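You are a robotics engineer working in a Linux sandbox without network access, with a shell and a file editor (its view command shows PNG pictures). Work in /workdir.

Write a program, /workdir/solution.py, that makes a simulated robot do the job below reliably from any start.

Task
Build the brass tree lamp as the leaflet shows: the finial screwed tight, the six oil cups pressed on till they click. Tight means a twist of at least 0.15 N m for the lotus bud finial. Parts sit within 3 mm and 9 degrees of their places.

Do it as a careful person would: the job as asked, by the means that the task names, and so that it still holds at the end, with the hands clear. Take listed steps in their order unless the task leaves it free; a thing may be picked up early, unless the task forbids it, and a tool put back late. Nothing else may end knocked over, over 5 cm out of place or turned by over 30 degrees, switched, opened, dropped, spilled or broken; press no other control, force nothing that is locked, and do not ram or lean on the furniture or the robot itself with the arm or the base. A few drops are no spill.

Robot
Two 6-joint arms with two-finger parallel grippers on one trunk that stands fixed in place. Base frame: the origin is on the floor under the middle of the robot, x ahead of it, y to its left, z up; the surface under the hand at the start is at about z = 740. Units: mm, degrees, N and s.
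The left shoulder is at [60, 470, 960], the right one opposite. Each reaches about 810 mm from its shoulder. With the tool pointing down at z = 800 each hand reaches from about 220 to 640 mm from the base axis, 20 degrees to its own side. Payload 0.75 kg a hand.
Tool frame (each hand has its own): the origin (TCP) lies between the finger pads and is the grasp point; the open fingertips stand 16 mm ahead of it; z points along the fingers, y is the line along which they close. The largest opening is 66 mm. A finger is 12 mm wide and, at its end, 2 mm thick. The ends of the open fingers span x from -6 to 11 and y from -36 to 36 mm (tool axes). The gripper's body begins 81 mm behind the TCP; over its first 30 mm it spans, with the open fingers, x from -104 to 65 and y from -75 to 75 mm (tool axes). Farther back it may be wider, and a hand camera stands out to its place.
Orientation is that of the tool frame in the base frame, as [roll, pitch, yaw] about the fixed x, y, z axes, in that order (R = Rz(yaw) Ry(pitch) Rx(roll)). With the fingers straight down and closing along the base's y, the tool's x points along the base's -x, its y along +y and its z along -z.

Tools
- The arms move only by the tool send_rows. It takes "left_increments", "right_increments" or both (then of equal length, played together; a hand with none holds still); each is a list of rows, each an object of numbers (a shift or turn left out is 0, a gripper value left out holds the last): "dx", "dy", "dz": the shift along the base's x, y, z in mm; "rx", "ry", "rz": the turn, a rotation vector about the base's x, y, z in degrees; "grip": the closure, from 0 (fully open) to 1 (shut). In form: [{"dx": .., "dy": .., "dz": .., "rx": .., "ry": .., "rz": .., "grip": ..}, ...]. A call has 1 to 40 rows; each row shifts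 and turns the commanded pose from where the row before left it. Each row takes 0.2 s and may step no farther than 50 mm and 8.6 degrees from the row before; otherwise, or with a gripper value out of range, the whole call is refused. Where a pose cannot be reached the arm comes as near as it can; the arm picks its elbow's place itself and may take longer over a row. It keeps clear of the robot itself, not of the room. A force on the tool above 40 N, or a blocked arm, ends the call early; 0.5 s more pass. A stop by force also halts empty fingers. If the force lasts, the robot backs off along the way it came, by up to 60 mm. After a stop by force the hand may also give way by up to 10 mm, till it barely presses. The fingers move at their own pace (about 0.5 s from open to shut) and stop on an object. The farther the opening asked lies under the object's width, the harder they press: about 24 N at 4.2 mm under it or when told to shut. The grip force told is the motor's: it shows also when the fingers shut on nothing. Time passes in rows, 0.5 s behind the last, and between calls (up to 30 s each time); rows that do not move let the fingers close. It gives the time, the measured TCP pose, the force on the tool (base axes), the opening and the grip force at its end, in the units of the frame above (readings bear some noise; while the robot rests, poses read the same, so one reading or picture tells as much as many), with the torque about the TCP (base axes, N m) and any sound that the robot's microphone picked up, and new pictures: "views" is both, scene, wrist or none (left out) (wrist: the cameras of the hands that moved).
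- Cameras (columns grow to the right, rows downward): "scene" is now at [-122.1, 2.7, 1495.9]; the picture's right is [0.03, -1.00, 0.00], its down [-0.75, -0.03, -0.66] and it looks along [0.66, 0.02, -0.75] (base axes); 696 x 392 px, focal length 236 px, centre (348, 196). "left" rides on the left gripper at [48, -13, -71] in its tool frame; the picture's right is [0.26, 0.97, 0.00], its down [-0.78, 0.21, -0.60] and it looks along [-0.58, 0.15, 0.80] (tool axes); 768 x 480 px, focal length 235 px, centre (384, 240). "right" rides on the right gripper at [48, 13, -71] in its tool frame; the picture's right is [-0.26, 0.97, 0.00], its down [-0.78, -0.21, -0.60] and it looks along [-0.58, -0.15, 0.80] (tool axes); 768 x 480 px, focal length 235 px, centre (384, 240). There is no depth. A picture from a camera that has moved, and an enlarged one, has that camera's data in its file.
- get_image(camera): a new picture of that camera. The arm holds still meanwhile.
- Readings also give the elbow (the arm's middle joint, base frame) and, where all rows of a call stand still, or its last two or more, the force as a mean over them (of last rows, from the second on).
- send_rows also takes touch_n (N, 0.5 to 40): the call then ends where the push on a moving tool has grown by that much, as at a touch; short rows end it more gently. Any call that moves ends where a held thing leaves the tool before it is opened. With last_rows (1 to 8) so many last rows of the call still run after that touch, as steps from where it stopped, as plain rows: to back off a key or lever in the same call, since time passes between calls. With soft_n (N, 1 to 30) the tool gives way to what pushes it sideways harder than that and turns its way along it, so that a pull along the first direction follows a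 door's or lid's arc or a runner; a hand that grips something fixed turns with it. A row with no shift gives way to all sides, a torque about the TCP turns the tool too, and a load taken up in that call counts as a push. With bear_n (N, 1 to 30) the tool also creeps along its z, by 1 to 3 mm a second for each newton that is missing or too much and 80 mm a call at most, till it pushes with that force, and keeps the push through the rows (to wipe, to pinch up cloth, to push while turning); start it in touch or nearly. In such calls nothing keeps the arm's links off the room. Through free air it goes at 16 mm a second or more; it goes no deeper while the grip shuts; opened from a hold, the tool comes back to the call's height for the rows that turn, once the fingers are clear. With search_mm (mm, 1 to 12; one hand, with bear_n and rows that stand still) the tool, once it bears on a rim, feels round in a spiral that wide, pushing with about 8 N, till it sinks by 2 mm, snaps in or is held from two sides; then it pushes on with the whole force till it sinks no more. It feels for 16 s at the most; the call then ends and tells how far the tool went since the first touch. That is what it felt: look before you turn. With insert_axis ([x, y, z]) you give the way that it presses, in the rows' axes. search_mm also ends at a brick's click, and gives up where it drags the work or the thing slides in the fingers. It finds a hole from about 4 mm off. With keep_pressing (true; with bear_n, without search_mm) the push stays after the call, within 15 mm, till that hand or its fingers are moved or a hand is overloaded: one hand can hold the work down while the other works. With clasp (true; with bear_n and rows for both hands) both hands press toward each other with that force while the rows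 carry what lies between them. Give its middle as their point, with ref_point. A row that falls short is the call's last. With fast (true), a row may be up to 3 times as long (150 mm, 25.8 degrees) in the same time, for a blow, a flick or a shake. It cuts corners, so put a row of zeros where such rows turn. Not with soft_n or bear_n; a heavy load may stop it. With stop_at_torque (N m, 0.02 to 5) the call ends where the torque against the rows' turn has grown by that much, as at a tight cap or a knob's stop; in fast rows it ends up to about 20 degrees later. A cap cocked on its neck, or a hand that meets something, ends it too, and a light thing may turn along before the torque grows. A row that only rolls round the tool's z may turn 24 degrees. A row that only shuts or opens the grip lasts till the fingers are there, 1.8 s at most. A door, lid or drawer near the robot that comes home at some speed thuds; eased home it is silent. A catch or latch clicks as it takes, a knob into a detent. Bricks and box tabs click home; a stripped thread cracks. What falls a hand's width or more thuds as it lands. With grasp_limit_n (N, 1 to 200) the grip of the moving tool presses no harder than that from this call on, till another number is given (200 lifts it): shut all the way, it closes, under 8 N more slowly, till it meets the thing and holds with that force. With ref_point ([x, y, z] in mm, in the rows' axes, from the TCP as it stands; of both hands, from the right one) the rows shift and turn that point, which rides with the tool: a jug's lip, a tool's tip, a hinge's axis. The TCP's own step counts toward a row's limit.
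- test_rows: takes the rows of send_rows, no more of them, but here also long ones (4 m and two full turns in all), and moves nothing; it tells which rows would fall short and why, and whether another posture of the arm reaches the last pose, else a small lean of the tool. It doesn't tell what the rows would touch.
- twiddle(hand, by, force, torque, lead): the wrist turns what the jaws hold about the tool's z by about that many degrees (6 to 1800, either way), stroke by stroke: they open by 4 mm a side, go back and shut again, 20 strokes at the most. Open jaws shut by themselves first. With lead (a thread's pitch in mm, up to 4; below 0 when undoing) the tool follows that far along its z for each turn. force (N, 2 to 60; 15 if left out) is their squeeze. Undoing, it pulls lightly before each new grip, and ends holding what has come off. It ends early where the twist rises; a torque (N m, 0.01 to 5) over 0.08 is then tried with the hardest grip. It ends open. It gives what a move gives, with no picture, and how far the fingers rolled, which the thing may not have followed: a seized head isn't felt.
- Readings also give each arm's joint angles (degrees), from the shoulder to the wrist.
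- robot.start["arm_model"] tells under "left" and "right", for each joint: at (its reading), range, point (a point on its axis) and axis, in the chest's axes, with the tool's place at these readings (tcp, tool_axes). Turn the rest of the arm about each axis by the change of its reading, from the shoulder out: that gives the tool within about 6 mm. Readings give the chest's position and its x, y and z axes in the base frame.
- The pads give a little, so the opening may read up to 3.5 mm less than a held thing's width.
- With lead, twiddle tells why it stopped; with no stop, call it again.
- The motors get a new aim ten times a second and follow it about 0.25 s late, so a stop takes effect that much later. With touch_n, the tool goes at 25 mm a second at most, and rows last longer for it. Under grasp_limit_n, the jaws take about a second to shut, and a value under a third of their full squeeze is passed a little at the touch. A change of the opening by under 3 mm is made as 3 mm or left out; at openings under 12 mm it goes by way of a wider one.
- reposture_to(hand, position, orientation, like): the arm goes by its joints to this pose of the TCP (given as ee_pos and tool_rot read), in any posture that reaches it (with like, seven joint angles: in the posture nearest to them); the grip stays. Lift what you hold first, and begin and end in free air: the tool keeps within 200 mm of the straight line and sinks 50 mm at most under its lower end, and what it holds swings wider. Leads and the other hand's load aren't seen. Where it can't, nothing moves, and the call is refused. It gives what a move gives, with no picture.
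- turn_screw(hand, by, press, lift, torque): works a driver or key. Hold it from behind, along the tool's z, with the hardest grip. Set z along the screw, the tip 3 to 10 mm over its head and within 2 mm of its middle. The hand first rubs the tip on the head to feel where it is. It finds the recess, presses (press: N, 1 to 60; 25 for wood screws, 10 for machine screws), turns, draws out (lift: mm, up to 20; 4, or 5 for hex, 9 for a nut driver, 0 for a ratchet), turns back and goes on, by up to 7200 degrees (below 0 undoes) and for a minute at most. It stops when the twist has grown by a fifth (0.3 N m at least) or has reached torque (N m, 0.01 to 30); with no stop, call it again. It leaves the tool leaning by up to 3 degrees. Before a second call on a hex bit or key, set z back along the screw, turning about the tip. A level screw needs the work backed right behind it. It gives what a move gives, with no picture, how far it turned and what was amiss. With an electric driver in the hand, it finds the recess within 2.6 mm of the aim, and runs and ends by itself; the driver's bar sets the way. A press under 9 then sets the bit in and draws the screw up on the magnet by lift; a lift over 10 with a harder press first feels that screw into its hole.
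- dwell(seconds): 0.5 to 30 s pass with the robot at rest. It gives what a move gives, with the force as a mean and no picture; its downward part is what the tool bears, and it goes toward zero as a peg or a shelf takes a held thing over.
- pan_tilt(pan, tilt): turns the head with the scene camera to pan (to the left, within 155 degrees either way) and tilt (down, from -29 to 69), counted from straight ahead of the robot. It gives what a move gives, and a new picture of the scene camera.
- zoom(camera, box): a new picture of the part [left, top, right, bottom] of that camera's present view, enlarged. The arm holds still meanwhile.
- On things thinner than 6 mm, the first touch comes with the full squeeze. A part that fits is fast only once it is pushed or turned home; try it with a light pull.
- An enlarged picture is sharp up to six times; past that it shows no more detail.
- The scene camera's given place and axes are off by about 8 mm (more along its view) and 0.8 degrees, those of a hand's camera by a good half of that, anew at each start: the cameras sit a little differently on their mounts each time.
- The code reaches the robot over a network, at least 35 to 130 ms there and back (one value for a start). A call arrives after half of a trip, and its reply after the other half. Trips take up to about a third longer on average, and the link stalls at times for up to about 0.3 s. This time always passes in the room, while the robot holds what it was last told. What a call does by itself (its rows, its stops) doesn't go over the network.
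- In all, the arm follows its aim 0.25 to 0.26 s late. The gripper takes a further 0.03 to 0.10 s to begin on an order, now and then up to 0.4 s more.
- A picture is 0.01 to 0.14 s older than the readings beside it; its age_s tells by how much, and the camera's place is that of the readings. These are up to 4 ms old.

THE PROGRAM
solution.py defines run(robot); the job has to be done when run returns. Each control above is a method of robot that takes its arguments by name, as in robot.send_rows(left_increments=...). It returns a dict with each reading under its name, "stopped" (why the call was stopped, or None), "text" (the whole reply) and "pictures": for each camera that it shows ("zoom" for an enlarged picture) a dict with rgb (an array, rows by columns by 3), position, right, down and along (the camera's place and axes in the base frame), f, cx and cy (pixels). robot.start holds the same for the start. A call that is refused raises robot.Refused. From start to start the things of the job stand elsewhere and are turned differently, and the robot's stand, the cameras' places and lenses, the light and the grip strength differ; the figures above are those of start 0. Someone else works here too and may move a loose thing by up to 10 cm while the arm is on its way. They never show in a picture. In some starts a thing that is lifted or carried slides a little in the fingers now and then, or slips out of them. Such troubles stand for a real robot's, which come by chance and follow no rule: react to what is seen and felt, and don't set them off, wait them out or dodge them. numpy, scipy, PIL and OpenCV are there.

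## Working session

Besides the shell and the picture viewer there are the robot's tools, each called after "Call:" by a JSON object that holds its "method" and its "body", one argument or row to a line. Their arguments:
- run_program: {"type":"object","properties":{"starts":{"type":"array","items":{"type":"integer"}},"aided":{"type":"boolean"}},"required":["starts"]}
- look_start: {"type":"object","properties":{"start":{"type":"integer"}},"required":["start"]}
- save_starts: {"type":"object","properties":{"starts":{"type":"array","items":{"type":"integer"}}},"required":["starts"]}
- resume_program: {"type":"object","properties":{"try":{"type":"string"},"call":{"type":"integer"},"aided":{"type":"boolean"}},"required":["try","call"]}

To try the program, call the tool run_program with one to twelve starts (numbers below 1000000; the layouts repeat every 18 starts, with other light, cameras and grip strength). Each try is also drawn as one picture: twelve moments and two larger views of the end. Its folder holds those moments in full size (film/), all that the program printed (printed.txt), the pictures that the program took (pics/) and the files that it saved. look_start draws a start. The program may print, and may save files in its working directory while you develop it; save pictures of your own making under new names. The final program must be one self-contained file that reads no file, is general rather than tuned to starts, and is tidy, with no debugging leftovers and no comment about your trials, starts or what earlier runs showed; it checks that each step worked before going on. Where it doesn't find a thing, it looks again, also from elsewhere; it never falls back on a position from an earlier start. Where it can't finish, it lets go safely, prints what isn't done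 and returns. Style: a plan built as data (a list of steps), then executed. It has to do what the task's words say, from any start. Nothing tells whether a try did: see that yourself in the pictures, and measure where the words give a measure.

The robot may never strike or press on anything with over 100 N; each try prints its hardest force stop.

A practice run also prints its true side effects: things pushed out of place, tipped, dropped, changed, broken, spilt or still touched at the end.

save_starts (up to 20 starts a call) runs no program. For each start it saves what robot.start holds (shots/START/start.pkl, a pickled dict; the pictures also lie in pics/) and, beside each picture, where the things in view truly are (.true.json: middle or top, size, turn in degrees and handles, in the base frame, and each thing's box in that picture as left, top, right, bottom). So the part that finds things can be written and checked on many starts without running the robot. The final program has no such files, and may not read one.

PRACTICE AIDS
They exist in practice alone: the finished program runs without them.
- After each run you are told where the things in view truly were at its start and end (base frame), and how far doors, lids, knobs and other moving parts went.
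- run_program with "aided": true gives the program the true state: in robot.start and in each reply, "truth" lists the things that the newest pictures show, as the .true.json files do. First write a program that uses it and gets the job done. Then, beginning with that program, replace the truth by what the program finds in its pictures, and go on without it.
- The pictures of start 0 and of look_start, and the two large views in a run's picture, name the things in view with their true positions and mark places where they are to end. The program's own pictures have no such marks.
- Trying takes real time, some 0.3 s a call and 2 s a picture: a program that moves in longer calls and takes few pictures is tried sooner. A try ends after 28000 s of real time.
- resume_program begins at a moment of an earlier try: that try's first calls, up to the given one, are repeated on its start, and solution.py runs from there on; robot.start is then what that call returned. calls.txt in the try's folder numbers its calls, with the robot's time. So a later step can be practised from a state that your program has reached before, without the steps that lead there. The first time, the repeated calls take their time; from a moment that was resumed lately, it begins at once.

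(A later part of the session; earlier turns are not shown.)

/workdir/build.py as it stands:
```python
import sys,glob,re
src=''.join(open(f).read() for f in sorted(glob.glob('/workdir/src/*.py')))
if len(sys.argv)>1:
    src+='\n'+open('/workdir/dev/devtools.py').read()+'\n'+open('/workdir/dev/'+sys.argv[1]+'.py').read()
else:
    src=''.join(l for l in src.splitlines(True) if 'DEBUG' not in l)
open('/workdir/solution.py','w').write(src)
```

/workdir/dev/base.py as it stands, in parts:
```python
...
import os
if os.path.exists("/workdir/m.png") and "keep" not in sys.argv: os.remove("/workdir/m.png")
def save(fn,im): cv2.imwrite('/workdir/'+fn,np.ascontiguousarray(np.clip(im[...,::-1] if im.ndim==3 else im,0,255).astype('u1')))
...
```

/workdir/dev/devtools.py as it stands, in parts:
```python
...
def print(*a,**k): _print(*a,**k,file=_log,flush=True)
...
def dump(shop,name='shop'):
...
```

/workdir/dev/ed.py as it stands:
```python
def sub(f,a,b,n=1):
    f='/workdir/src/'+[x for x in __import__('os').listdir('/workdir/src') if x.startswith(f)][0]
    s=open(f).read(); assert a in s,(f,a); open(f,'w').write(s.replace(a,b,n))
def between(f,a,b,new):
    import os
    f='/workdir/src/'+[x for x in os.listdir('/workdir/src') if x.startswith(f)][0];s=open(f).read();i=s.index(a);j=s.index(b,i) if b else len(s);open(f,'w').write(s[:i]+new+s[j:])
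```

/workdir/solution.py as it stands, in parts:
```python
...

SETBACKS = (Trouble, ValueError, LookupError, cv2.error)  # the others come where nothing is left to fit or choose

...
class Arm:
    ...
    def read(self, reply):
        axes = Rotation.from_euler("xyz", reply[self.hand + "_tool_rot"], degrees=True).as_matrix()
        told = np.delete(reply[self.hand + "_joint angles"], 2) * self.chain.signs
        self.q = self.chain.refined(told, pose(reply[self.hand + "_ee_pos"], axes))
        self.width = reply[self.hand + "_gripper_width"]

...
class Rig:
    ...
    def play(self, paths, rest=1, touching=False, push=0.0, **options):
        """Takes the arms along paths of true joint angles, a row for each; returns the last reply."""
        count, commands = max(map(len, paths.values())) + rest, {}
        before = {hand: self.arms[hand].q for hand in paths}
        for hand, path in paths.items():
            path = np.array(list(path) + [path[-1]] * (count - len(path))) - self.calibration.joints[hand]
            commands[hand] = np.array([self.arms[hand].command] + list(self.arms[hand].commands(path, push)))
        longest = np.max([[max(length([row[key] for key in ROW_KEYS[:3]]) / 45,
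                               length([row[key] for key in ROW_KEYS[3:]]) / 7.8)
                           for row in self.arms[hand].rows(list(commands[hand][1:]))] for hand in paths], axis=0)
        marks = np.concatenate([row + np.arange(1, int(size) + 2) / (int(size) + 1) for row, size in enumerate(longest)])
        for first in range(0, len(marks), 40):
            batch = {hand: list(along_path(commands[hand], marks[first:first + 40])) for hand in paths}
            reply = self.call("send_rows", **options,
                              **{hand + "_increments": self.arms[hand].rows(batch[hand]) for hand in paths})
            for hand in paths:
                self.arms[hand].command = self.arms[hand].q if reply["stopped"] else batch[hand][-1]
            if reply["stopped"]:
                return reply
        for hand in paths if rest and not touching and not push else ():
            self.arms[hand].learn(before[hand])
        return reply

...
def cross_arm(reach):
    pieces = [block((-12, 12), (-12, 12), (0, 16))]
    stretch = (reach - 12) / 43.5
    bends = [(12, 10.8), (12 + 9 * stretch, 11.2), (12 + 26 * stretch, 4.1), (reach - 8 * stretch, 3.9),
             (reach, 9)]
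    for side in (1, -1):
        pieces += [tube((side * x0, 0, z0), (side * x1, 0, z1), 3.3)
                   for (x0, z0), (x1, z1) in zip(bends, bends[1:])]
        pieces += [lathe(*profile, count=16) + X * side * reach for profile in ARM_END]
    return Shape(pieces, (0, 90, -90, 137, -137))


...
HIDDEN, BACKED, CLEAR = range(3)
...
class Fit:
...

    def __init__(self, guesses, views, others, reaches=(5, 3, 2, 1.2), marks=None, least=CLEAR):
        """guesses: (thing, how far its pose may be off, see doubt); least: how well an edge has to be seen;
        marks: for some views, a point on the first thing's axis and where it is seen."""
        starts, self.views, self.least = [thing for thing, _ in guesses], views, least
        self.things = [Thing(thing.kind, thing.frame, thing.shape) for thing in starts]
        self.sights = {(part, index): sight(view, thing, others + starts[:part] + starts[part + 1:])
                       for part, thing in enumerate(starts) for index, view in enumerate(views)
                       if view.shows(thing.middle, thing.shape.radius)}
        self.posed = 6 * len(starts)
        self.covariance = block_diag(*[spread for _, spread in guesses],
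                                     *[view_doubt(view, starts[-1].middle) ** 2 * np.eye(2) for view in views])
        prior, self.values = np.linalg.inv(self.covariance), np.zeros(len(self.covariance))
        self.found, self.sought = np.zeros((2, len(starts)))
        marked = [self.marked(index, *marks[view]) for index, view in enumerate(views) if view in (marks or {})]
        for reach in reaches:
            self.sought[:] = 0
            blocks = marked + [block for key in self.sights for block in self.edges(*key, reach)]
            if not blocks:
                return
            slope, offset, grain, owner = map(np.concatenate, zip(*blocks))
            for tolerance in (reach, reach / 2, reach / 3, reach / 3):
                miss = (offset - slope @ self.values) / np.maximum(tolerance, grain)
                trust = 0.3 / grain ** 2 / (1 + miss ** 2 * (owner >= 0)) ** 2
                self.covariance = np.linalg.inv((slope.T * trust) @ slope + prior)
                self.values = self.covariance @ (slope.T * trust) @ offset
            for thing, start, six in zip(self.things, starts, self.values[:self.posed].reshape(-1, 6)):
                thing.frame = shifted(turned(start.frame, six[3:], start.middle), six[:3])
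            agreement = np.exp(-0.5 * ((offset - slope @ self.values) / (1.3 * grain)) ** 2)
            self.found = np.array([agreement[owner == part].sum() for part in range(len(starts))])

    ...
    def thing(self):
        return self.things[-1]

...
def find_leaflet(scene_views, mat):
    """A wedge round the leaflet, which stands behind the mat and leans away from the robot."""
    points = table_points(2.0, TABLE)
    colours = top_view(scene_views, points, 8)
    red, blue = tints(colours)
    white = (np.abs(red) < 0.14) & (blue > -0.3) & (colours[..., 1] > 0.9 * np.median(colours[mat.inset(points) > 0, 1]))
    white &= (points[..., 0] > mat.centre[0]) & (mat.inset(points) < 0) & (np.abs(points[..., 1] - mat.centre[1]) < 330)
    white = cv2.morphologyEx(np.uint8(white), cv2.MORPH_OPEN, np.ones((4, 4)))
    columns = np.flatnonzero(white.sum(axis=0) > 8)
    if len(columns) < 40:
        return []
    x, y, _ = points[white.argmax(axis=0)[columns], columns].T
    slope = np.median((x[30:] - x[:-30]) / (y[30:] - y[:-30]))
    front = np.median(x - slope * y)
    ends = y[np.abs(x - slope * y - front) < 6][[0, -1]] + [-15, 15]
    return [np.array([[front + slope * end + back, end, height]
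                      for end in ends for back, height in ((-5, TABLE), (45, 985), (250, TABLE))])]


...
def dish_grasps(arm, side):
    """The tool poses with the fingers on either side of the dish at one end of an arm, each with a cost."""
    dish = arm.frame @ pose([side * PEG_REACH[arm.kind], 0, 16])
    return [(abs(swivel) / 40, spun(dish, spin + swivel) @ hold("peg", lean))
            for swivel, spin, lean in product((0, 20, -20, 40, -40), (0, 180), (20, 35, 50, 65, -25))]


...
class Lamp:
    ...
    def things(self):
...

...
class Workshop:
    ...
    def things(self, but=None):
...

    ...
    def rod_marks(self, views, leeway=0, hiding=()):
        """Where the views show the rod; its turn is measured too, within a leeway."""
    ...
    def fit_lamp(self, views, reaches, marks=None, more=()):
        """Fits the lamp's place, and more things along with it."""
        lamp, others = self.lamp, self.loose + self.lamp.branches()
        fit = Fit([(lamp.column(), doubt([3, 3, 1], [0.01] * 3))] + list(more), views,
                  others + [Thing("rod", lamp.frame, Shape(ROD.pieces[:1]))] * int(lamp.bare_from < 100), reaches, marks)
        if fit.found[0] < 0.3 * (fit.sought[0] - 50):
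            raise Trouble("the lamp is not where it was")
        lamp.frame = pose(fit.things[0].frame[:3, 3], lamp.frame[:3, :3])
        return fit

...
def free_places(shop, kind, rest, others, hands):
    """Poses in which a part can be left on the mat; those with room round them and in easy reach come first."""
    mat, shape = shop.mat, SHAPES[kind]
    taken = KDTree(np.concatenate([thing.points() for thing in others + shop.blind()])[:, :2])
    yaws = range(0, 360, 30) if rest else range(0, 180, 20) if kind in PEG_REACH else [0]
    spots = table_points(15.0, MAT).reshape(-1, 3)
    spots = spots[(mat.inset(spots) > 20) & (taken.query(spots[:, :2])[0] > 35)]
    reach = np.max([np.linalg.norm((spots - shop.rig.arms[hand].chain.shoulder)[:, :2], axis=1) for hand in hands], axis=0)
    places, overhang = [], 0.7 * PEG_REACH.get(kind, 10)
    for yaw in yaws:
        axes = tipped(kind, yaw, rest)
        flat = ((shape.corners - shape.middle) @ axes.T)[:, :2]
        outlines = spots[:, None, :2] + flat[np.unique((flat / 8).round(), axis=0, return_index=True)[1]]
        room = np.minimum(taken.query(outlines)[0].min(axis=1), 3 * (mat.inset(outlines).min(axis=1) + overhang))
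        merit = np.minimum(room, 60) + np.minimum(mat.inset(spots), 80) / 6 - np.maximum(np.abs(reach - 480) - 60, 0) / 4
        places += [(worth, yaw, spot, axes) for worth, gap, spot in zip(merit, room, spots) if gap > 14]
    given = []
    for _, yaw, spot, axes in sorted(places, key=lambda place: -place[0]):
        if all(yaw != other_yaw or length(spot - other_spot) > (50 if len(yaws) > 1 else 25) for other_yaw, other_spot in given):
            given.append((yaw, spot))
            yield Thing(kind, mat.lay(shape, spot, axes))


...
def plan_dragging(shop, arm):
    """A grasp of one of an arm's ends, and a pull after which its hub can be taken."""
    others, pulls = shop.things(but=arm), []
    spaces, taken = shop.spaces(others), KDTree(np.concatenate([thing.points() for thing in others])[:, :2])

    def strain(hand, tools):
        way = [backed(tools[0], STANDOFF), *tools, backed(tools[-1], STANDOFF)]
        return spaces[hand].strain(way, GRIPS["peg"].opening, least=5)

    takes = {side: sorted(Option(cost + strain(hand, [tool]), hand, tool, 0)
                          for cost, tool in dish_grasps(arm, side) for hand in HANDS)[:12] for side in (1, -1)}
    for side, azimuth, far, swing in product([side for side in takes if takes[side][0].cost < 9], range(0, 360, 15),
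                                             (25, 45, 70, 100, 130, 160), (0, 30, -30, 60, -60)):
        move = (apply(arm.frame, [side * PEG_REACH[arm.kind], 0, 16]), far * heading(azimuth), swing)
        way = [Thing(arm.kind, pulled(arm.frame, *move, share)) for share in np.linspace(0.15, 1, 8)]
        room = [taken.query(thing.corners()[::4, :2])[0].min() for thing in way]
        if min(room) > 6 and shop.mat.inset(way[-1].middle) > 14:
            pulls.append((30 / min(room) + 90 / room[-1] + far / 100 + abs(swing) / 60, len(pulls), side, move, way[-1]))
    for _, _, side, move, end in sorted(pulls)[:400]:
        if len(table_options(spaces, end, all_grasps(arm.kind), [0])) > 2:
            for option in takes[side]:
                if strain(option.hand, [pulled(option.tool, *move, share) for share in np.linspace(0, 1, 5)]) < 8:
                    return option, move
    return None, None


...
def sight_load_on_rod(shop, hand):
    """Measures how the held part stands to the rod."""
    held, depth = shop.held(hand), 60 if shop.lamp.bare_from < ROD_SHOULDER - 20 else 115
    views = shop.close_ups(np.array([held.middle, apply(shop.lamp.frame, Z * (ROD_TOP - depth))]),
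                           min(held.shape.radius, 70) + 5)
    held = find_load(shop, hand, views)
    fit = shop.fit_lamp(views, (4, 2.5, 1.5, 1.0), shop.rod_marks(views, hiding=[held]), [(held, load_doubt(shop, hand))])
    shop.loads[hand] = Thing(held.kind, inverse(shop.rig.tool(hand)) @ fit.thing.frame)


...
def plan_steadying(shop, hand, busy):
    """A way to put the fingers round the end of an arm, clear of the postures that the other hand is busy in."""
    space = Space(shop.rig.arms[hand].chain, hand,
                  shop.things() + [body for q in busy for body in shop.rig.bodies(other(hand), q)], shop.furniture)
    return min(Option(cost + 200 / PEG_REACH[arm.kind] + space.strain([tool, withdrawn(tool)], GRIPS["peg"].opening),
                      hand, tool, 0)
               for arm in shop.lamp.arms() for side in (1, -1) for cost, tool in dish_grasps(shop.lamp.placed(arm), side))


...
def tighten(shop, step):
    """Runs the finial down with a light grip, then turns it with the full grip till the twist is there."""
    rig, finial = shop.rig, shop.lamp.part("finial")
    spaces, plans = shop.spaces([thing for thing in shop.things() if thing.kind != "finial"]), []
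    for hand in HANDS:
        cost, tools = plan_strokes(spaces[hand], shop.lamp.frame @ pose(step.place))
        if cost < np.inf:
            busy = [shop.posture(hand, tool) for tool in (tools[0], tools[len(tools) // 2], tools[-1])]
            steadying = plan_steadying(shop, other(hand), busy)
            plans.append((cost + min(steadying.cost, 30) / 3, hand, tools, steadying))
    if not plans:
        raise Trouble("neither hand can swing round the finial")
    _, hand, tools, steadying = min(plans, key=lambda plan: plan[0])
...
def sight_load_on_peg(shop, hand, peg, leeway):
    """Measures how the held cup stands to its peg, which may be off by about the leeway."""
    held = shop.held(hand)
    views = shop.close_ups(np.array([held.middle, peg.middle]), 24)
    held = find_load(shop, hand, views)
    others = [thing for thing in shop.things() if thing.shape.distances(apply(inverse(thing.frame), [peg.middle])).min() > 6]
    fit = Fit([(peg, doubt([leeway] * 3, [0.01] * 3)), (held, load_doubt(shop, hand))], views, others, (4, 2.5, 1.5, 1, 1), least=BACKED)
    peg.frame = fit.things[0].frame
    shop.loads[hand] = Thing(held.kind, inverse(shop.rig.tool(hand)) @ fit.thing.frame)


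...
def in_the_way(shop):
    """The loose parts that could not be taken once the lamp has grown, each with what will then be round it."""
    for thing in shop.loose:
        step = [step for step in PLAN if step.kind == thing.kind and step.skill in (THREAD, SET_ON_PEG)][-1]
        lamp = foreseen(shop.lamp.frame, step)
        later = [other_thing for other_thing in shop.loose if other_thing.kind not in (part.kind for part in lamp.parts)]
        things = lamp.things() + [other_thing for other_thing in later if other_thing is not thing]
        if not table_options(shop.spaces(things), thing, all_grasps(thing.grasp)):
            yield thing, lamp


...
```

```bash
cd /workdir/dev; cp ../solution.py /tmp/sol_before_wrap.py; python3 - <<'E'
from ed import *
sub('d','(int(size) + 1) for row, size in enumerate(longest)])','(int(size) + 1)\n                                for row, size in enumerate(longest)])')
sub('g','(blue > -0.3) & (colours[..., 1] > 0.9','(blue > -0.3) \\\n        & (colours[..., 1] > 0.9')
sub('i','* int(lamp.bare_from < 100), reaches, marks)','* int(lamp.bare_from < 100),\n                  reaches, marks)')
sub('j','axis=1) for hand in hands], axis=0)','axis=1)\n                    for hand in hands], axis=0)')
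sub('j','/ 6 - np.maximum(np.abs(reach','/ 6 \\\n            - np.maximum(np.abs(reach')
sub('j','else 25) for other_yaw, other_spot in given):','else 25)\n               for other_yaw, other_spot in given):')
sub('j','abs(swing) / 60, len(pulls), side, move, way[-1]))','abs(swing) / 60,\n                          len(pulls), side, move, way[-1]))')
sub('k','shop.rod_marks(views, hiding=[held]), [(held','shop.rod_marks(views, hiding=[held]),\n                        [(held')
sub('k','for side in (1, -1) for cost, tool in dish_grasps(shop','for side in (1, -1)\n               for cost, tool in dish_grasps(shop')
sub('k','for thing in shop.things() if thing.shape.distances','for thing in shop.things()\n              if thing.shape.distances')
sub('k','views, others, (4, 2.5, 1.5, 1, 1), least=BACKED)','views, others,\n              (4, 2.5, 1.5, 1, 1), least=BACKED)')
sub('l','for other_thing in shop.loose if other_thing.kind not in','for other_thing in shop.loose\n                 if other_thing.kind not in')
sub('a','SETBACKS = (Trouble, ValueError, LookupError, cv2.error)  # the others come where nothing is left to fit or choose','SETBACKS = (Trouble, ValueError, LookupError, cv2.error)  # a fit or a choice among nothing raises one of the last three')
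E
cd ..; python3 build.py; python3 dev/lint.py | head -3; python3 -c "
import ast;print(ast.dump(ast.parse(open('/tmp/sol_before_wrap.py').read()))==ast.dump(ast.parse(open('/workdir/solution.py').read())))"; head -30 solution.py; cp solution.py /tmp/final_042.py; cp -r src /tmp/src042; df -h /workdir | tail -1
```

```text
2553 lines; long: []
unused def run
undefined profile top
True
"""Builds the brass tree lamp.

The arms and cameras are first calibrated against each other on the table. Each part is then found by fitting
its shape to the pictures, and taken with a grasp that is planned to suit both where it lies and where it goes.
PLAN, at the end of this file, lists the steps; each one is checked, and tried again if it did not work.
"""
from collections import Counter, namedtuple
from contextlib import contextmanager
from functools import cached_property, lru_cache, partial
from itertools import islice, product, starmap

import cv2
import numpy as np
from scipy.linalg import block_diag
from scipy.sparse.csgraph import dijkstra
from scipy.spatial import ConvexHull, KDTree
from scipy.spatial.transform import Rotation

HANDS = ("left", "right")
SIDE = {"left": 1, "right": -1}
X, Y, Z = np.eye(3)


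class Trouble(Exception):
    """A step did not work out."""


SETBACKS = (Trouble, ValueError, LookupError, cv2.error)  # a fit or a choice among nothing raises one of the last three


/dev/vda        252G   40G   42G  49% /
```

Call:
{"method": "run_program", "body": {
  "starts": [100,101,102,103,104,105,106,107,108,109,110,111]
}}

```text
start 100: the program ran to its end; ended at 1630 s after 1182 calls; force stops 0; side effects: none; picture: runs/042_start100/film.png
truly, at the start (base frame, mm): tree lamp foot middle [473.0, -44.0, 864.0], turned 149.0 degrees; brass drip plate middle [590.0, -205.0, 758.0], turned -90.0 degrees; brass spacer bead middle [369.0, 83.0, 762.0], turned 2.0 degrees; long cross arm middle [363.0, 378.0, 756.0], turned 77.0 degrees; brass spacer bead middle [512.0, 352.0, 762.0], turned 92.0 degrees; middle cross arm middle [525.0, 165.0, 761.0], turned 0.0 degrees; brass spacer bead middle [634.0, 280.0, 762.0], turned 127.0 degrees; short cross arm middle [560.0, 235.0, 761.0], turned 0.0 degrees; brass spacer bead middle [563.0, 287.0, 762.0], turned 51.0 degrees; brass top bowl middle [636.0, -408.0, 757.0], turned 119.0 degrees; lotus bud finial middle [471.0, -449.0, 753.0], turned 81.0 degrees; brass oil cup middle [470.0, -165.0, 762.0], turned -90.0 degrees; brass oil cup middle [404.0, -397.0, 762.0], turned 142.0 degrees; brass oil cup middle [480.0, -400.0, 762.0], turned -179.0 degrees; brass oil cup middle [365.0, -310.0, 762.0], turned -13.0 degrees; brass oil cup middle [434.0, -232.0, 762.0], turned -18.0 degrees
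truly, at the end (base frame, mm): tree lamp foot middle [475.0, -43.0, 864.0], turned 149.0 degrees; brass drip plate middle [474.0, -43.0, 790.0], turned -51.0 degrees; brass spacer bead middle [474.0, -43.0, 812.0], turned -13.0 degrees; long cross arm middle [475.0, -43.0, 837.0], turned 61.0 degrees; brass spacer bead middle [475.0, -43.0, 938.0], turned 173.0 degrees; middle cross arm middle [475.0, -43.0, 879.0], turned -29.0 degrees; brass spacer bead middle [475.0, -42.0, 896.0], turned 128.0 degrees; short cross arm middle [474.0, -43.0, 921.0], turned -119.0 degrees; brass spacer bead middle [475.0, -43.0, 854.0], turned 76.0 degrees; brass top bowl middle [474.0, -43.0, 959.0], turned 161.0 degrees; lotus bud finial middle [475.0, -43.0, 990.0], turned -139.0 degrees; brass oil cup middle [545.0, -81.0, 896.0], turned -79.0 degrees; brass oil cup middle [424.0, -134.0, 854.0], turned 68.0 degrees; brass oil cup middle [525.0, 48.0, 854.0], turned -50.0 degrees; brass oil cup middle [447.0, -92.0, 938.0], turned 13.0 degrees; brass oil cup middle [502.0, 6.0, 938.0], turned -39.0 degrees
Trouble (put the bead on the rod at (0, 0, 50)): the bead is not where it was
The lamp is built.

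start 101: the program ran to its end; ended at 1603 s after 1138 calls; force stops 0; side effects: none; picture: runs/042_start101/film.png
truly, at the start (base frame, mm): tree lamp foot middle [468.0, 33.0, 864.0], turned -6.0 degrees; brass drip plate middle [546.0, -186.0, 758.0], turned -78.0 degrees; brass spacer bead middle [302.0, 81.0, 762.0], turned -57.0 degrees; long cross arm middle [460.0, 145.0, 761.0], turned 0.0 degrees; brass spacer bead middle [517.0, 399.0, 762.0], turned -151.0 degrees; middle cross arm middle [475.0, 215.0, 761.0], turned 0.0 degrees; brass spacer bead middle [454.0, 359.0, 762.0], turned 22.0 degrees; short cross arm middle [510.0, 285.0, 761.0], turned 0.0 degrees; brass spacer bead middle [293.0, 170.0, 762.0], turned 7.0 degrees; brass top bowl middle [614.0, -345.0, 756.0], turned 140.0 degrees; lotus bud finial middle [488.0, -281.0, 762.0], turned -80.0 degrees; brass oil cup middle [420.0, -145.0, 762.0], turned 22.0 degrees; brass oil cup middle [405.0, -329.0, 762.0], turned 89.0 degrees; brass oil cup middle [317.0, -222.0, 762.0], turned 119.0 degrees; brass oil cup middle [294.0, 17.0, 762.0], turned 91.0 degrees; brass oil cup middle [485.0, -402.0, 754.0], turned 65.0 degrees
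truly, at the end (base frame, mm): tree lamp foot middle [470.0, 32.0, 864.0], turned -20.0 degrees; brass drip plate middle [471.0, 32.0, 790.0], turned 51.0 degrees; brass spacer bead middle [471.0, 33.0, 812.0], turned -152.0 degrees; long cross arm middle [470.0, 33.0, 837.0], turned -111.0 degrees; brass spacer bead middle [470.0, 32.0, 938.0], turned -131.0 degrees; middle cross arm middle [470.0, 32.0, 879.0], turned -21.0 degrees; brass spacer bead middle [470.0, 33.0, 896.0], turned 151.0 degrees; short cross arm middle [470.0, 32.0, 921.0], turned -111.0 degrees; brass spacer bead middle [470.0, 33.0, 854.0], turned 5.0 degrees; brass top bowl middle [470.0, 32.0, 959.0], turned 157.0 degrees; lotus bud finial middle [470.0, 32.0, 990.0], turned 114.0 degrees; brass oil cup middle [545.0, 4.0, 896.0], turned -22.0 degrees; brass oil cup middle [507.0, 130.0, 854.0], turned 175.0 degrees; brass oil cup middle [395.0, 61.0, 896.0], turned -82.0 degrees; brass oil cup middle [450.0, -20.0, 938.0], turned 33.0 degrees; brass oil cup middle [433.0, -65.0, 854.0], turned -61.0 degrees
The lamp is built.

start 102: the program ran to its end; ended at 1908 s after 1284 calls; force stops 0; side effects: none; picture: runs/042_start102/film.png
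truly, at the start (base frame, mm): tree lamp foot middle [484.0, -72.0, 864.0], turned 94.0 degrees; brass drip plate middle [537.0, -236.0, 758.0], turned 95.0 degrees; brass spacer bead middle [371.0, -79.0, 762.0], turned -107.0 degrees; long cross arm middle [455.0, 84.0, 761.0], turned 0.0 degrees; brass spacer bead middle [335.0, 20.0, 762.0], turned 21.0 degrees; middle cross arm middle [470.0, 154.0, 761.0], turned 0.0 degrees; brass spacer bead middle [338.0, 380.0, 753.0], turned -169.0 degrees; short cross arm middle [518.0, 196.0, 761.0], turned -1.0 degrees; brass spacer bead middle [303.0, 167.0, 762.0], turned 170.0 degrees; brass top bowl middle [475.0, -350.0, 757.0], turned -179.0 degrees; lotus bud finial middle [497.0, -420.0, 762.0], turned -147.0 degrees; brass oil cup middle [429.0, -179.0, 762.0], turned -109.0 degrees; brass oil cup middle [324.0, -376.0, 762.0], turned 171.0 degrees; brass oil cup middle [385.0, -458.0, 755.0], turned 162.0 degrees; brass oil cup middle [303.0, -203.0, 762.0], turned 22.0 degrees; brass oil cup middle [361.0, -261.0, 762.0], turned -8.0 degrees
truly, at the end (base frame, mm): tree lamp foot middle [484.0, -74.0, 864.0], turned 80.0 degrees; brass drip plate middle [484.0, -75.0, 790.0], turned -150.0 degrees; brass spacer bead middle [484.0, -75.0, 812.0], turned 134.0 degrees; long cross arm middle [484.0, -74.0, 837.0], turned -99.0 degrees; brass spacer bead middle [485.0, -74.0, 854.0], turned 31.0 degrees; middle cross arm middle [484.0, -74.0, 879.0], turned -10.0 degrees; brass spacer bead middle [483.0, -74.0, 938.0], turned -146.0 degrees; short cross arm middle [484.0, -74.0, 921.0], turned -100.0 degrees; brass spacer bead middle [484.0, -74.0, 896.0], turned -75.0 degrees; brass top bowl middle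 [483.0, -74.0, 959.0], turned -105.0 degrees; lotus bud finial middle [484.0, -74.0, 990.0], turned -145.0 degrees; brass oil cup middle [563.0, -88.0, 896.0], turned -4.0 degrees; brass oil cup middle [500.0, 29.0, 854.0], turned -114.0 degrees; brass oil cup middle [469.0, -177.0, 854.0], turned -70.0 degrees; brass oil cup middle [494.0, -19.0, 938.0], turned 7.0 degrees; brass oil cup middle [474.0, -129.0, 938.0], turned 30.0 degrees
Trouble (put the middle arm on the rod at (0, 0, 118)): stopped in row 5 (left hand): the held thing left the tool; the commanded pose is now the measured one
The lamp is built.

start 103: the program ran to its end; ended at 1707 s after 1218 calls; force stops 0; side effects: none; picture: runs/042_start103/film.png
truly, at the start (base frame, mm): tree lamp foot middle [462.0, 89.0, 864.0], turned -90.0 degrees; brass drip plate middle [523.0, -81.0, 758.0], turned -90.0 degrees; brass spacer bead middle [361.0, 202.0, 762.0], turned 76.0 degrees; long cross arm middle [408.0, 467.0, 761.0], turned 155.0 degrees; brass spacer bead middle [308.0, 303.0, 762.0], turned 69.0 degrees; middle cross arm middle [456.0, 289.0, 761.0], turned 0.0 degrees; brass spacer bead middle [420.0, 226.0, 762.0], turned -31.0 degrees; short cross arm middle [529.0, 348.0, 761.0], turned 16.0 degrees; brass spacer bead middle [300.0, 229.0, 762.0], turned 83.0 degrees; brass top bowl middle [557.0, -295.0, 757.0], turned 175.0 degrees; lotus bud finial middle [386.0, -27.0, 762.0], turned -41.0 degrees; brass oil cup middle [356.0, -258.0, 762.0], turned -128.0 degrees; brass oil cup middle [295.0, 49.0, 762.0], turned -65.0 degrees; brass oil cup middle [452.0, -336.0, 754.0], turned -110.0 degrees; brass oil cup middle [349.0, 148.0, 762.0], turned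 -10.0 degrees; brass oil cup middle [329.0, -162.0, 762.0], turned -179.0 degrees
truly, at the end (base frame, mm): tree lamp foot middle [462.0, 89.0, 864.0], turned -91.0 degrees; brass drip plate middle [462.0, 88.0, 790.0], turned -88.0 degrees; brass spacer bead middle [463.0, 89.0, 854.0], turned 97.0 degrees; long cross arm middle [462.0, 89.0, 837.0], turned -91.0 degrees; brass spacer bead middle [462.0, 89.0, 938.0], turned 154.0 degrees; middle cross arm middle [462.0, 89.0, 879.0], turned -2.0 degrees; brass spacer bead middle [463.0, 89.0, 812.0], turned -32.0 degrees; short cross arm middle [462.0, 89.0, 921.0], turned -92.0 degrees; brass spacer bead middle [462.0, 89.0, 896.0], turned 142.0 degrees; brass top bowl middle [462.0, 89.0, 959.0], turned 63.0 degrees; lotus bud finial middle [462.0, 89.0, 990.0], turned 128.0 degrees; brass oil cup middle [464.0, 193.0, 854.0], turned -113.0 degrees; brass oil cup middle [461.0, 33.0, 938.0], turned -93.0 degrees; brass oil cup middle [461.0, -15.0, 854.0], turned 119.0 degrees; brass oil cup middle [542.0, 86.0, 896.0], turned -3.0 degrees; brass oil cup middle [382.0, 92.0, 896.0], turned -123.0 degrees
Trouble (put the top bowl on the rod at (0, 0, 202)): stopped in row 6 (right hand): the held thing left the tool; the commanded pose is now the measured one
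Trouble (put the top bowl on the rod at (0, 0, 202)): what was taken for a top bowl looks different from close by
Trouble (put the finial on the rod at (0, 0, 224)): the finial sticks on the rod
The lamp is built.

start 104: the program ran to its end; ended at 1752 s after 1199 calls; force stops 0; side effects: none; picture: runs/042_start104/film.png
truly, at the start (base frame, mm): tree lamp foot middle [479.0, -160.0, 864.0], turned -89.0 degrees; brass drip plate middle [558.0, -290.0, 758.0], turned 0.0 degrees; brass spacer bead middle [351.0, -171.0, 762.0], turned -107.0 degrees; long cross arm middle [457.0, -30.0, 761.0], turned 1.0 degrees; brass spacer bead middle [318.0, 155.0, 762.0], turned 20.0 degrees; middle cross arm middle [470.0, 40.0, 761.0], turned 1.0 degrees; brass spacer bead middle [407.0, 219.0, 762.0], turned 22.0 degrees; short cross arm middle [588.0, 114.0, 761.0], turned -172.0 degrees; brass spacer bead middle [295.0, 25.0, 762.0], turned 1.0 degrees; brass top bowl middle [429.0, -378.0, 757.0], turned -27.0 degrees; lotus bud finial middle [531.0, -544.0, 762.0], turned -169.0 degrees; brass oil cup middle [302.0, -78.0, 762.0], turned -179.0 degrees; brass oil cup middle [314.0, -515.0, 762.0], turned -42.0 degrees; brass oil cup middle [325.0, -385.0, 762.0], turned 24.0 degrees; brass oil cup middle [454.0, -292.0, 762.0], turned 49.0 degrees; brass oil cup middle [343.0, -231.0, 762.0], turned -110.0 degrees
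truly, at the end (base frame, mm): tree lamp foot middle [479.0, -159.0, 864.0], turned -90.0 degrees; brass drip plate middle [478.0, -159.0, 790.0], turned -134.0 degrees; brass spacer bead middle [479.0, -160.0, 812.0], turned 10.0 degrees; long cross arm middle [479.0, -159.0, 837.0], turned 90.0 degrees; brass spacer bead middle [478.0, -159.0, 896.0], turned -68.0 degrees; middle cross arm middle [479.0, -159.0, 879.0], turned 180.0 degrees; brass spacer bead middle [479.0, -160.0, 938.0], turned -7.0 degrees; short cross arm middle [478.0, -160.0, 921.0], turned 89.0 degrees; brass spacer bead middle [479.0, -159.0, 854.0], turned -61.0 degrees; brass top bowl middle [478.0, -160.0, 959.0], turned -10.0 degrees; lotus bud finial middle [479.0, -159.0, 990.0], turned -141.0 degrees; brass oil cup middle [479.0, -104.0, 938.0], turned -176.0 degrees; brass oil cup middle [480.0, -263.0, 854.0], turned 169.0 degrees; brass oil cup middle [399.0, -159.0, 896.0], turned 120.0 degrees; brass oil cup middle [559.0, -159.0, 896.0], turned 52.0 degrees; brass oil cup middle [478.0, -216.0, 938.0], turned -33.0 degrees
Trouble (put the middle arm on the rod at (0, 0, 118)): the middle arm is not where it was
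Trouble (set a cup on its peg at (-103.5, 0, 92)): the cup has shifted in the fingers
The lamp is built.

start 105: the program ran to its end; ended at 1717 s after 1234 calls; force stops 0; side effects: none; picture: runs/042_start105/film.png
truly, at the start (base frame, mm): tree lamp foot middle [527.0, 1.0, 864.0], turned -90.0 degrees; brass drip plate middle [588.0, -169.0, 758.0], turned -90.0 degrees; brass spacer bead middle [425.0, 58.0, 762.0], turned 29.0 degrees; long cross arm middle [364.0, 105.0, 761.0], turned -88.0 degrees; brass spacer bead middle [430.0, 128.0, 762.0], turned -129.0 degrees; middle cross arm middle [520.0, 201.0, 761.0], turned 0.0 degrees; brass spacer bead middle [503.0, 315.0, 762.0], turned 13.0 degrees; short cross arm middle [555.0, 271.0, 761.0], turned 0.0 degrees; brass spacer bead middle [483.0, 144.0, 762.0], turned 23.0 degrees; brass top bowl middle [625.0, -299.0, 757.0], turned 167.0 degrees; lotus bud finial middle [339.0, -112.0, 762.0], turned -172.0 degrees; brass oil cup middle [456.0, -388.0, 762.0], turned -80.0 degrees; brass oil cup middle [447.0, -255.0, 762.0], turned -144.0 degrees; brass oil cup middle [523.0, -316.0, 762.0], turned 134.0 degrees; brass oil cup middle [432.0, -141.0, 762.0], turned 87.0 degrees; brass oil cup middle [369.0, -208.0, 762.0], turned 20.0 degrees
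truly, at the end (base frame, mm): tree lamp foot middle [528.0, 1.0, 864.0], turned -117.0 degrees; brass drip plate middle [528.0, 0.0, 790.0], turned -85.0 degrees; brass spacer bead middle [528.0, 0.0, 812.0], turned 43.0 degrees; long cross arm middle [528.0, 1.0, 837.0], turned -116.0 degrees; brass spacer bead middle [528.0, 1.0, 896.0], turned -64.0 degrees; middle cross arm middle [528.0, 1.0, 879.0], turned -25.0 degrees; brass spacer bead middle [528.0, 1.0, 938.0], turned 88.0 degrees; short cross arm middle [529.0, 1.0, 921.0], turned -115.0 degrees; brass spacer bead middle [529.0, 1.0, 854.0], turned 46.0 degrees; brass top bowl middle [528.0, 1.0, 959.0], turned 160.0 degrees; lotus bud finial middle [528.0, 1.0, 990.0], turned -174.0 degrees; brass oil cup middle [482.0, -92.0, 854.0], turned -110.0 degrees; brass oil cup middle [505.0, -50.0, 938.0], turned -71.0 degrees; brass oil cup middle [456.0, 35.0, 896.0], turned -173.0 degrees; brass oil cup middle [601.0, -33.0, 896.0], turned -156.0 degrees; brass oil cup middle [553.0, 51.0, 938.0], turned -2.0 degrees
The lamp is built.

start 106: the program ran to its end; ended at 1639 s after 1131 calls; force stops 0; side effects: none; picture: runs/042_start106/film.png
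truly, at the start (base frame, mm): tree lamp foot middle [414.0, 34.0, 864.0], turned -100.0 degrees; brass drip plate middle [588.0, -57.0, 758.0], turned -93.0 degrees; brass spacer bead middle [355.0, 151.0, 762.0], turned -152.0 degrees; long cross arm middle [507.0, 170.0, 761.0], turned 0.0 degrees; brass spacer bead middle [590.0, 475.0, 753.0], turned 158.0 degrees; middle cross arm middle [537.0, 257.0, 761.0], turned -174.0 degrees; brass spacer bead middle [539.0, 378.0, 762.0], turned 177.0 degrees; short cross arm middle [620.0, 316.0, 761.0], turned -4.0 degrees; brass spacer bead middle [377.0, 215.0, 762.0], turned 41.0 degrees; brass top bowl middle [529.0, -355.0, 756.0], turned -67.0 degrees; lotus bud finial middle [611.0, -338.0, 762.0], turned 34.0 degrees; brass oil cup middle [521.0, -212.0, 762.0], turned 174.0 degrees; brass oil cup middle [674.0, -282.0, 754.0], turned 176.0 degrees; brass oil cup middle [416.0, -328.0, 762.0], turned -119.0 degrees; brass oil cup middle [484.0, -152.0, 762.0], turned -31.0 degrees; brass oil cup middle [544.0, -266.0, 762.0], turned -178.0 degrees
truly, at the end (base frame, mm): tree lamp foot middle [414.0, 33.0, 864.0], turned -101.0 degrees; brass drip plate middle [414.0, 33.0, 790.0], turned -3.0 degrees; brass spacer bead middle [414.0, 34.0, 812.0], turned 175.0 degrees; long cross arm middle [414.0, 33.0, 837.0], turned -101.0 degrees; brass spacer bead middle [414.0, 34.0, 938.0], turned 57.0 degrees; middle cross arm middle [414.0, 33.0, 879.0], turned 167.0 degrees; brass spacer bead middle [414.0, 34.0, 896.0], turned 162.0 degrees; short cross arm middle [414.0, 33.0, 921.0], turned -102.0 degrees; brass spacer bead middle [414.0, 34.0, 854.0], turned 75.0 degrees; brass top bowl middle [414.0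, 33.0, 959.0], turned 27.0 degrees; lotus bud finial middle [414.0, 33.0, 990.0], turned 90.0 degrees; brass oil cup middle [402.0, -21.0, 938.0], turned -84.0 degrees; brass oil cup middle [393.0, -69.0, 854.0], turned -109.0 degrees; brass oil cup middle [434.0, 135.0, 854.0], turned 92.0 degrees; brass oil cup middle [492.0, 16.0, 896.0], turned -26.0 degrees; brass oil cup middle [336.0, 51.0, 896.0], turned 175.0 degrees
The lamp is built.

start 107: the program ran to its end; ended at 1720 s after 1226 calls; force stops 0; side effects: none; picture: runs/042_start107/film.png
truly, at the start (base frame, mm): tree lamp foot middle [530.0, -35.0, 864.0], turned -90.0 degrees; brass drip plate middle [589.0, -230.0, 758.0], turned 174.0 degrees; brass spacer bead middle [574.0, 292.0, 762.0], turned -87.0 degrees; long cross arm middle [453.0, 90.0, 761.0], turned 167.0 degrees; brass spacer bead middle [463.0, 221.0, 762.0], turned -34.0 degrees; middle cross arm middle [525.0, 165.0, 761.0], turned 0.0 degrees; brass spacer bead middle [343.0, 380.0, 753.0], turned 113.0 degrees; short cross arm middle [644.0, -44.0, 761.0], turned -92.0 degrees; brass spacer bead middle [397.0, 348.0, 762.0], turned 9.0 degrees; brass top bowl middle [589.0, -396.0, 757.0], turned 180.0 degrees; lotus bud finial middle [423.0, -305.0, 762.0], turned 42.0 degrees; brass oil cup middle [421.0, -1.0, 762.0], turned -140.0 degrees; brass oil cup middle [368.0, -239.0, 762.0], turned 37.0 degrees; brass oil cup middle [377.0, -108.0, 762.0], turned 4.0 degrees; brass oil cup middle [436.0, -144.0, 762.0], turned -156.0 degrees; brass oil cup middle [463.0, -383.0, 762.0], turned -14.0 degrees
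truly, at the end (base frame, mm): tree lamp foot middle [533.0, -36.0, 864.0], turned -117.0 degrees; brass drip plate middle [532.0, -36.0, 790.0], turned 100.0 degrees; brass spacer bead middle [533.0, -36.0, 854.0], turned -70.0 degrees; long cross arm middle [533.0, -36.0, 837.0], turned -116.0 degrees; brass spacer bead middle [532.0, -36.0, 812.0], turned -7.0 degrees; middle cross arm middle [533.0, -36.0, 879.0], turned -28.0 degrees; brass spacer bead middle [533.0, -36.0, 938.0], turned -142.0 degrees; short cross arm middle [533.0, -36.0, 921.0], turned -117.0 degrees; brass spacer bead middle [533.0, -36.0, 896.0], turned 39.0 degrees; brass top bowl middle [532.0, -36.0, 959.0], turned -79.0 degrees; lotus bud finial middle [533.0, -36.0, 989.0], turned 79.0 degrees; brass oil cup middle [559.0, 14.0, 938.0], turned 133.0 degrees; brass oil cup middle [462.0, 1.0, 896.0], turned -170.0 degrees; brass oil cup middle [507.0, -86.0, 938.0], turned 46.0 degrees; brass oil cup middle [604.0, -73.0, 896.0], turned -176.0 degrees; brass oil cup middle [579.0, 57.0, 854.0], turned -37.0 degrees
Trouble (put the top bowl on the rod at (0, 0, 202)): the top bowl is not where it was
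The lamp is built.

start 108: the program ran to its end; ended at 1743 s after 1195 calls; force stops 0; side effects: none; picture: runs/042_start108/film.png
truly, at the start (base frame, mm): tree lamp foot middle [464.0, 141.0, 864.0], turned -93.0 degrees; brass drip plate middle [521.0, -56.0, 758.0], turned 78.0 degrees; brass spacer bead middle [475.0, 387.0, 762.0], turned -157.0 degrees; long cross arm middle [449.0, 272.0, 761.0], turned -3.0 degrees; brass spacer bead middle [463.0, 483.0, 762.0], turned -156.0 degrees; middle cross arm middle [338.0, 516.0, 761.0], turned -97.0 degrees; brass spacer bead middle [313.0, 326.0, 762.0], turned 22.0 degrees; short cross arm middle [558.0, 111.0, 761.0], turned 91.0 degrees; brass spacer bead middle [410.0, 472.0, 762.0], turned 175.0 degrees; brass top bowl middle [570.0, -226.0, 757.0], turned 15.0 degrees; lotus bud finial middle [401.0, -8.0, 762.0], turned 142.0 degrees; brass oil cup middle [375.0, -297.0, 754.0], turned 161.0 degrees; brass oil cup middle [334.0, 122.0, 762.0], turned 103.0 degrees; brass oil cup middle [289.0, -144.0, 762.0], turned 63.0 degrees; brass oil cup middle [288.0, -14.0, 762.0], turned -164.0 degrees; brass oil cup middle [562.0, -302.0, 754.0], turned -87.0 degrees
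truly, at the end (base frame, mm): tree lamp foot middle [464.0, 141.0, 864.0], turned -93.0 degrees; brass drip plate middle [464.0, 141.0, 790.0], turned 54.0 degrees; brass spacer bead middle [464.0, 140.0, 854.0], turned -147.0 degrees; long cross arm middle [464.0, 141.0, 837.0], turned -94.0 degrees; brass spacer bead middle [464.0, 141.0, 938.0], turned 108.0 degrees; middle cross arm middle [464.0, 141.0, 879.0], turned -4.0 degrees; brass spacer bead middle [464.0, 141.0, 812.0], turned 33.0 degrees; short cross arm middle [464.0, 141.0, 921.0], turned -95.0 degrees; brass spacer bead middle [464.0, 141.0, 896.0], turned -130.0 degrees; brass top bowl middle [464.0, 141.0, 959.0], turned 58.0 degrees; lotus bud finial middle [464.0, 141.0, 990.0], turned 7.0 degrees; brass oil cup middle [471.0, 245.0, 854.0], turned -170.0 degrees; brass oil cup middle [544.0, 135.0, 896.0], turned 74.0 degrees; brass oil cup middle [384.0, 147.0, 896.0], turned 114.0 degrees; brass oil cup middle [460.0, 85.0, 938.0], turned 122.0 degrees; brass oil cup middle [457.0, 37.0, 854.0], turned -2.0 degrees
The lamp is built.

start 109: the program ran to its end; ended at 1854 s after 1282 calls; force stops 0; side effects: none; picture: runs/042_start109/film.png
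truly, at the start (base frame, mm): tree lamp foot middle [518.0, 42.0, 864.0], turned -91.0 degrees; brass drip plate middle [574.0, -129.0, 758.0], turned -91.0 degrees; brass spacer bead middle [622.0, 380.0, 762.0], turned 164.0 degrees; long cross arm middle [500.0, 173.0, 761.0], turned -1.0 degrees; brass spacer bead middle [345.0, 118.0, 762.0], turned -172.0 degrees; middle cross arm middle [517.0, 242.0, 761.0], turned -1.0 degrees; brass spacer bead middle [470.0, 424.0, 762.0], turned -157.0 degrees; short cross arm middle [553.0, 311.0, 761.0], turned -1.0 degrees; brass spacer bead middle [377.0, 479.0, 753.0], turned 72.0 degrees; brass top bowl middle [393.0, -331.0, 757.0], turned -101.0 degrees; lotus bud finial middle [328.0, -134.0, 762.0], turned 69.0 degrees; brass oil cup middle [592.0, -338.0, 762.0], turned -172.0 degrees; brass oil cup middle [383.0, 19.0, 762.0], turned 147.0 degrees; brass oil cup middle [533.0, -263.0, 762.0], turned 156.0 degrees; brass oil cup middle [456.0, -232.0, 762.0], turned 151.0 degrees; brass oil cup middle [448.0, -88.0, 762.0], turned 73.0 degrees
truly, at the end (base frame, mm): tree lamp foot middle [520.0, 44.0, 864.0], turned -70.0 degrees; brass drip plate middle [520.0, 43.0, 790.0], turned -135.0 degrees; brass spacer bead middle [520.0, 43.0, 854.0], turned 40.0 degrees; long cross arm middle [520.0, 43.0, 837.0], turned -69.0 degrees; brass spacer bead middle [520.0, 44.0, 812.0], turned -40.0 degrees; middle cross arm middle [519.0, 43.0, 879.0], turned 20.0 degrees; brass spacer bead middle [520.0, 43.0, 896.0], turned -161.0 degrees; short cross arm middle [520.0, 44.0, 921.0], turned -72.0 degrees; brass spacer bead middle [519.0, 44.0, 938.0], turned 177.0 degrees; brass top bowl middle [520.0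, 44.0, 959.0], turned -23.0 degrees; lotus bud finial middle [520.0, 44.0, 989.0], turned 95.0 degrees; brass oil cup middle [557.0, -54.0, 854.0], turned -149.0 degrees; brass oil cup middle [502.0, 97.0, 938.0], turned 117.0 degrees; brass oil cup middle [483.0, 141.0, 854.0], turned 45.0 degrees; brass oil cup middle [537.0, -10.0, 938.0], turned 166.0 degrees; brass oil cup middle [595.0, 70.0, 896.0], turned 20.0 degrees
Trouble (put the long arm on the rod at (0, 0, 76)): stopped in row 4 (left hand): the held thing left the tool; the commanded pose is now the measured one
Trouble (set a cup on its peg at (103.5, 0, 92)): stopped in row 4 (right hand): the held thing left the tool; the commanded pose is now the measured one
The lamp is built.

start 110: the program ran to its end; ended at 1704 s after 1159 calls; force stops 0; side effects: none; picture: runs/042_start110/film.png
truly, at the start (base frame, mm): tree lamp foot middle [480.0, 15.0, 864.0], turned -90.0 degrees; brass drip plate middle [540.0, -155.0, 758.0], turned -90.0 degrees; brass spacer bead middle [355.0, 333.0, 762.0], turned -169.0 degrees; long cross arm middle [460.0, 145.0, 761.0], turned 0.0 degrees; brass spacer bead middle [406.0, 372.0, 762.0], turned 40.0 degrees; middle cross arm middle [305.0, 185.0, 761.0], turned -87.0 degrees; brass spacer bead middle [337.0, 432.0, 753.0], turned 10.0 degrees; short cross arm middle [497.0, 235.0, 761.0], turned 175.0 degrees; brass spacer bead middle [510.0, 351.0, 762.0], turned 141.0 degrees; brass top bowl middle [417.0, -390.0, 754.0], turned -8.0 degrees; lotus bud finial middle [411.0, -116.0, 762.0], turned 167.0 degrees; brass oil cup middle [315.0, -352.0, 762.0], turned 2.0 degrees; brass oil cup middle [466.0, -300.0, 762.0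], turned -80.0 degrees; brass oil cup middle [635.0, -368.0, 755.0], turned -76.0 degrees; brass oil cup middle [399.0, -265.0, 762.0], turned -93.0 degrees; brass oil cup middle [302.0, -100.0, 762.0], turned -4.0 degrees
truly, at the end (base frame, mm): tree lamp foot middle [479.0, 18.0, 864.0], turned -106.0 degrees; brass drip plate middle [479.0, 18.0, 790.0], turned -180.0 degrees; brass spacer bead middle [479.0, 17.0, 854.0], turned 110.0 degrees; long cross arm middle [479.0, 18.0, 837.0], turned -105.0 degrees; brass spacer bead middle [479.0, 17.0, 896.0], turned -131.0 degrees; middle cross arm middle [479.0, 18.0, 879.0], turned 164.0 degrees; brass spacer bead middle [479.0, 18.0, 938.0], turned 105.0 degrees; short cross arm middle [479.0, 18.0, 921.0], turned 73.0 degrees; brass spacer bead middle [479.0, 18.0, 812.0], turned 143.0 degrees; brass top bowl middle [479.0, 18.0, 958.0], turned 95.0 degrees; lotus bud finial middle [479.0, 18.0, 989.0], turned 140.0 degrees; brass oil cup middle [453.0, -83.0, 854.0], turned -58.0 degrees; brass oil cup middle [402.0, 40.0, 896.0], turned 145.0 degrees; brass oil cup middle [506.0, 118.0, 855.0], turned -167.0 degrees; brass oil cup middle [462.0, -36.0, 938.0], turned -4.0 degrees; brass oil cup middle [496.0, 71.0, 938.0], turned -30.0 degrees
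The lamp is built.

start 111: the program ran to its end; ended at 1628 s after 1099 calls; force stops 0; side effects: none; picture: runs/042_start111/film.png
truly, at the start (base frame, mm): tree lamp foot middle [460.0, 28.0, 864.0], turned -91.0 degrees; brass drip plate middle [516.0, -143.0, 758.0], turned -91.0 degrees; brass spacer bead middle [349.0, 454.0, 752.0], turned -5.0 degrees; long cross arm middle [442.0, 158.0, 761.0], turned -1.0 degrees; brass spacer bead middle [423.0, 389.0, 762.0], turned 170.0 degrees; middle cross arm middle [459.0, 228.0, 761.0], turned -1.0 degrees; brass spacer bead middle [579.0, 345.0, 762.0], turned -32.0 degrees; short cross arm middle [495.0, 297.0, 761.0], turned -1.0 degrees; brass spacer bead middle [277.0, 310.0, 762.0], turned -83.0 degrees; brass top bowl middle [530.0, -305.0, 757.0], turned 100.0 degrees; lotus bud finial middle [311.0, -316.0, 762.0], turned 174.0 degrees; brass oil cup middle [342.0, 92.0, 762.0], turned -18.0 degrees; brass oil cup middle [368.0, -252.0, 762.0], turned -13.0 degrees; brass oil cup middle [320.0, -46.0, 762.0], turned 123.0 degrees; brass oil cup middle [315.0, 211.0, 762.0], turned 150.0 degrees; brass oil cup middle [418.0, -99.0, 762.0], turned 102.0 degrees
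truly, at the end (base frame, mm): tree lamp foot middle [462.0, 26.0, 864.0], turned -92.0 degrees; brass drip plate middle [463.0, 27.0, 790.0], turned 177.0 degrees; brass spacer bead middle [462.0, 26.0, 938.0], turned 155.0 degrees; long cross arm middle [462.0, 26.0, 837.0], turned -93.0 degrees; brass spacer bead middle [461.0, 27.0, 896.0], turned -163.0 degrees; middle cross arm middle [462.0, 26.0, 879.0], turned -2.0 degrees; brass spacer bead middle [462.0, 27.0, 854.0], turned -33.0 degrees; short cross arm middle [462.0, 27.0, 921.0], turned 87.0 degrees; brass spacer bead middle [461.0, 26.0, 812.0], turned 76.0 degrees; brass top bowl middle [462.0, 27.0, 959.0], turned -169.0 degrees; lotus bud finial middle [462.0, 26.0, 990.0], turned 126.0 degrees; brass oil cup middle [542.0, 24.0, 896.0], turned -14.0 degrees; brass oil cup middle [467.0, 130.0, 854.0], turned 2.0 degrees; brass oil cup middle [465.0, 82.0, 938.0], turned 58.0 degrees; brass oil cup middle [382.0, 28.0, 896.0], turned 81.0 degrees; brass oil cup middle [459.0, -29.0, 938.0], turned 166.0 degrees
Trouble (put the bead on the rod at (0, 0, 134)): the bead is not properly in the fingers
Trouble (set a cup on its peg at (0, -79.5, 134)): stopped in row 5 (right hand): the held thing left the tool; the commanded pose is now the measured one
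The lamp is built.
```

```bash
cd /workdir; ls runs/042_start103; ls runs/042_start103/pics | tail -6; sed -n '700,704p' runs/042_start103/calls.txt | cut -c1-400; ls runs/042_start103/film; python3 - <<'E'
import glob,cv2,json,numpy as np
T=[]
for s in range(100,112):
    f=sorted(glob.glob(f'/workdir/runs/042_start{s}/pics/*.png'),key=lambda p:int(p.split('/')[-1].split('_')[0]))[-3:]
    im=cv2.imread(f[-1]);h,w=im.shape[:2];c=im[:,w//2-h//2:w//2+h//2];c=cv2.resize(c,(390,390),interpolation=cv2.INTER_CUBIC);cv2.putText(c,str(s),(5,22),0,0.8,(255,255,255),2);T.append(c)
cv2.imwrite('/workdir/m.png',np.vstack([np.hstack(T[i:i+4]) for i in (0,4,8)]))
E
```

```text
calls.txt
film
film.png
pics
printed.txt
solution.py
994_zoom.json
994_zoom.png
995_zoom.json
995_zoom.png
996_zoom.json
996_zoom.png
700 947.2 s send_rows
701 951.2 s send_rows
702 952.2 s send_rows
703 955.8 s send_rows
704 957.0 s send_rows
00_0s.png
01_43s.png
02_126s.png
03_184s.png
04_290s.png
05_400s.png
06_617s.png
07_849s.png
08_1048s.png
09_1229s.png
10_1530s.png
11_1707s.png
```

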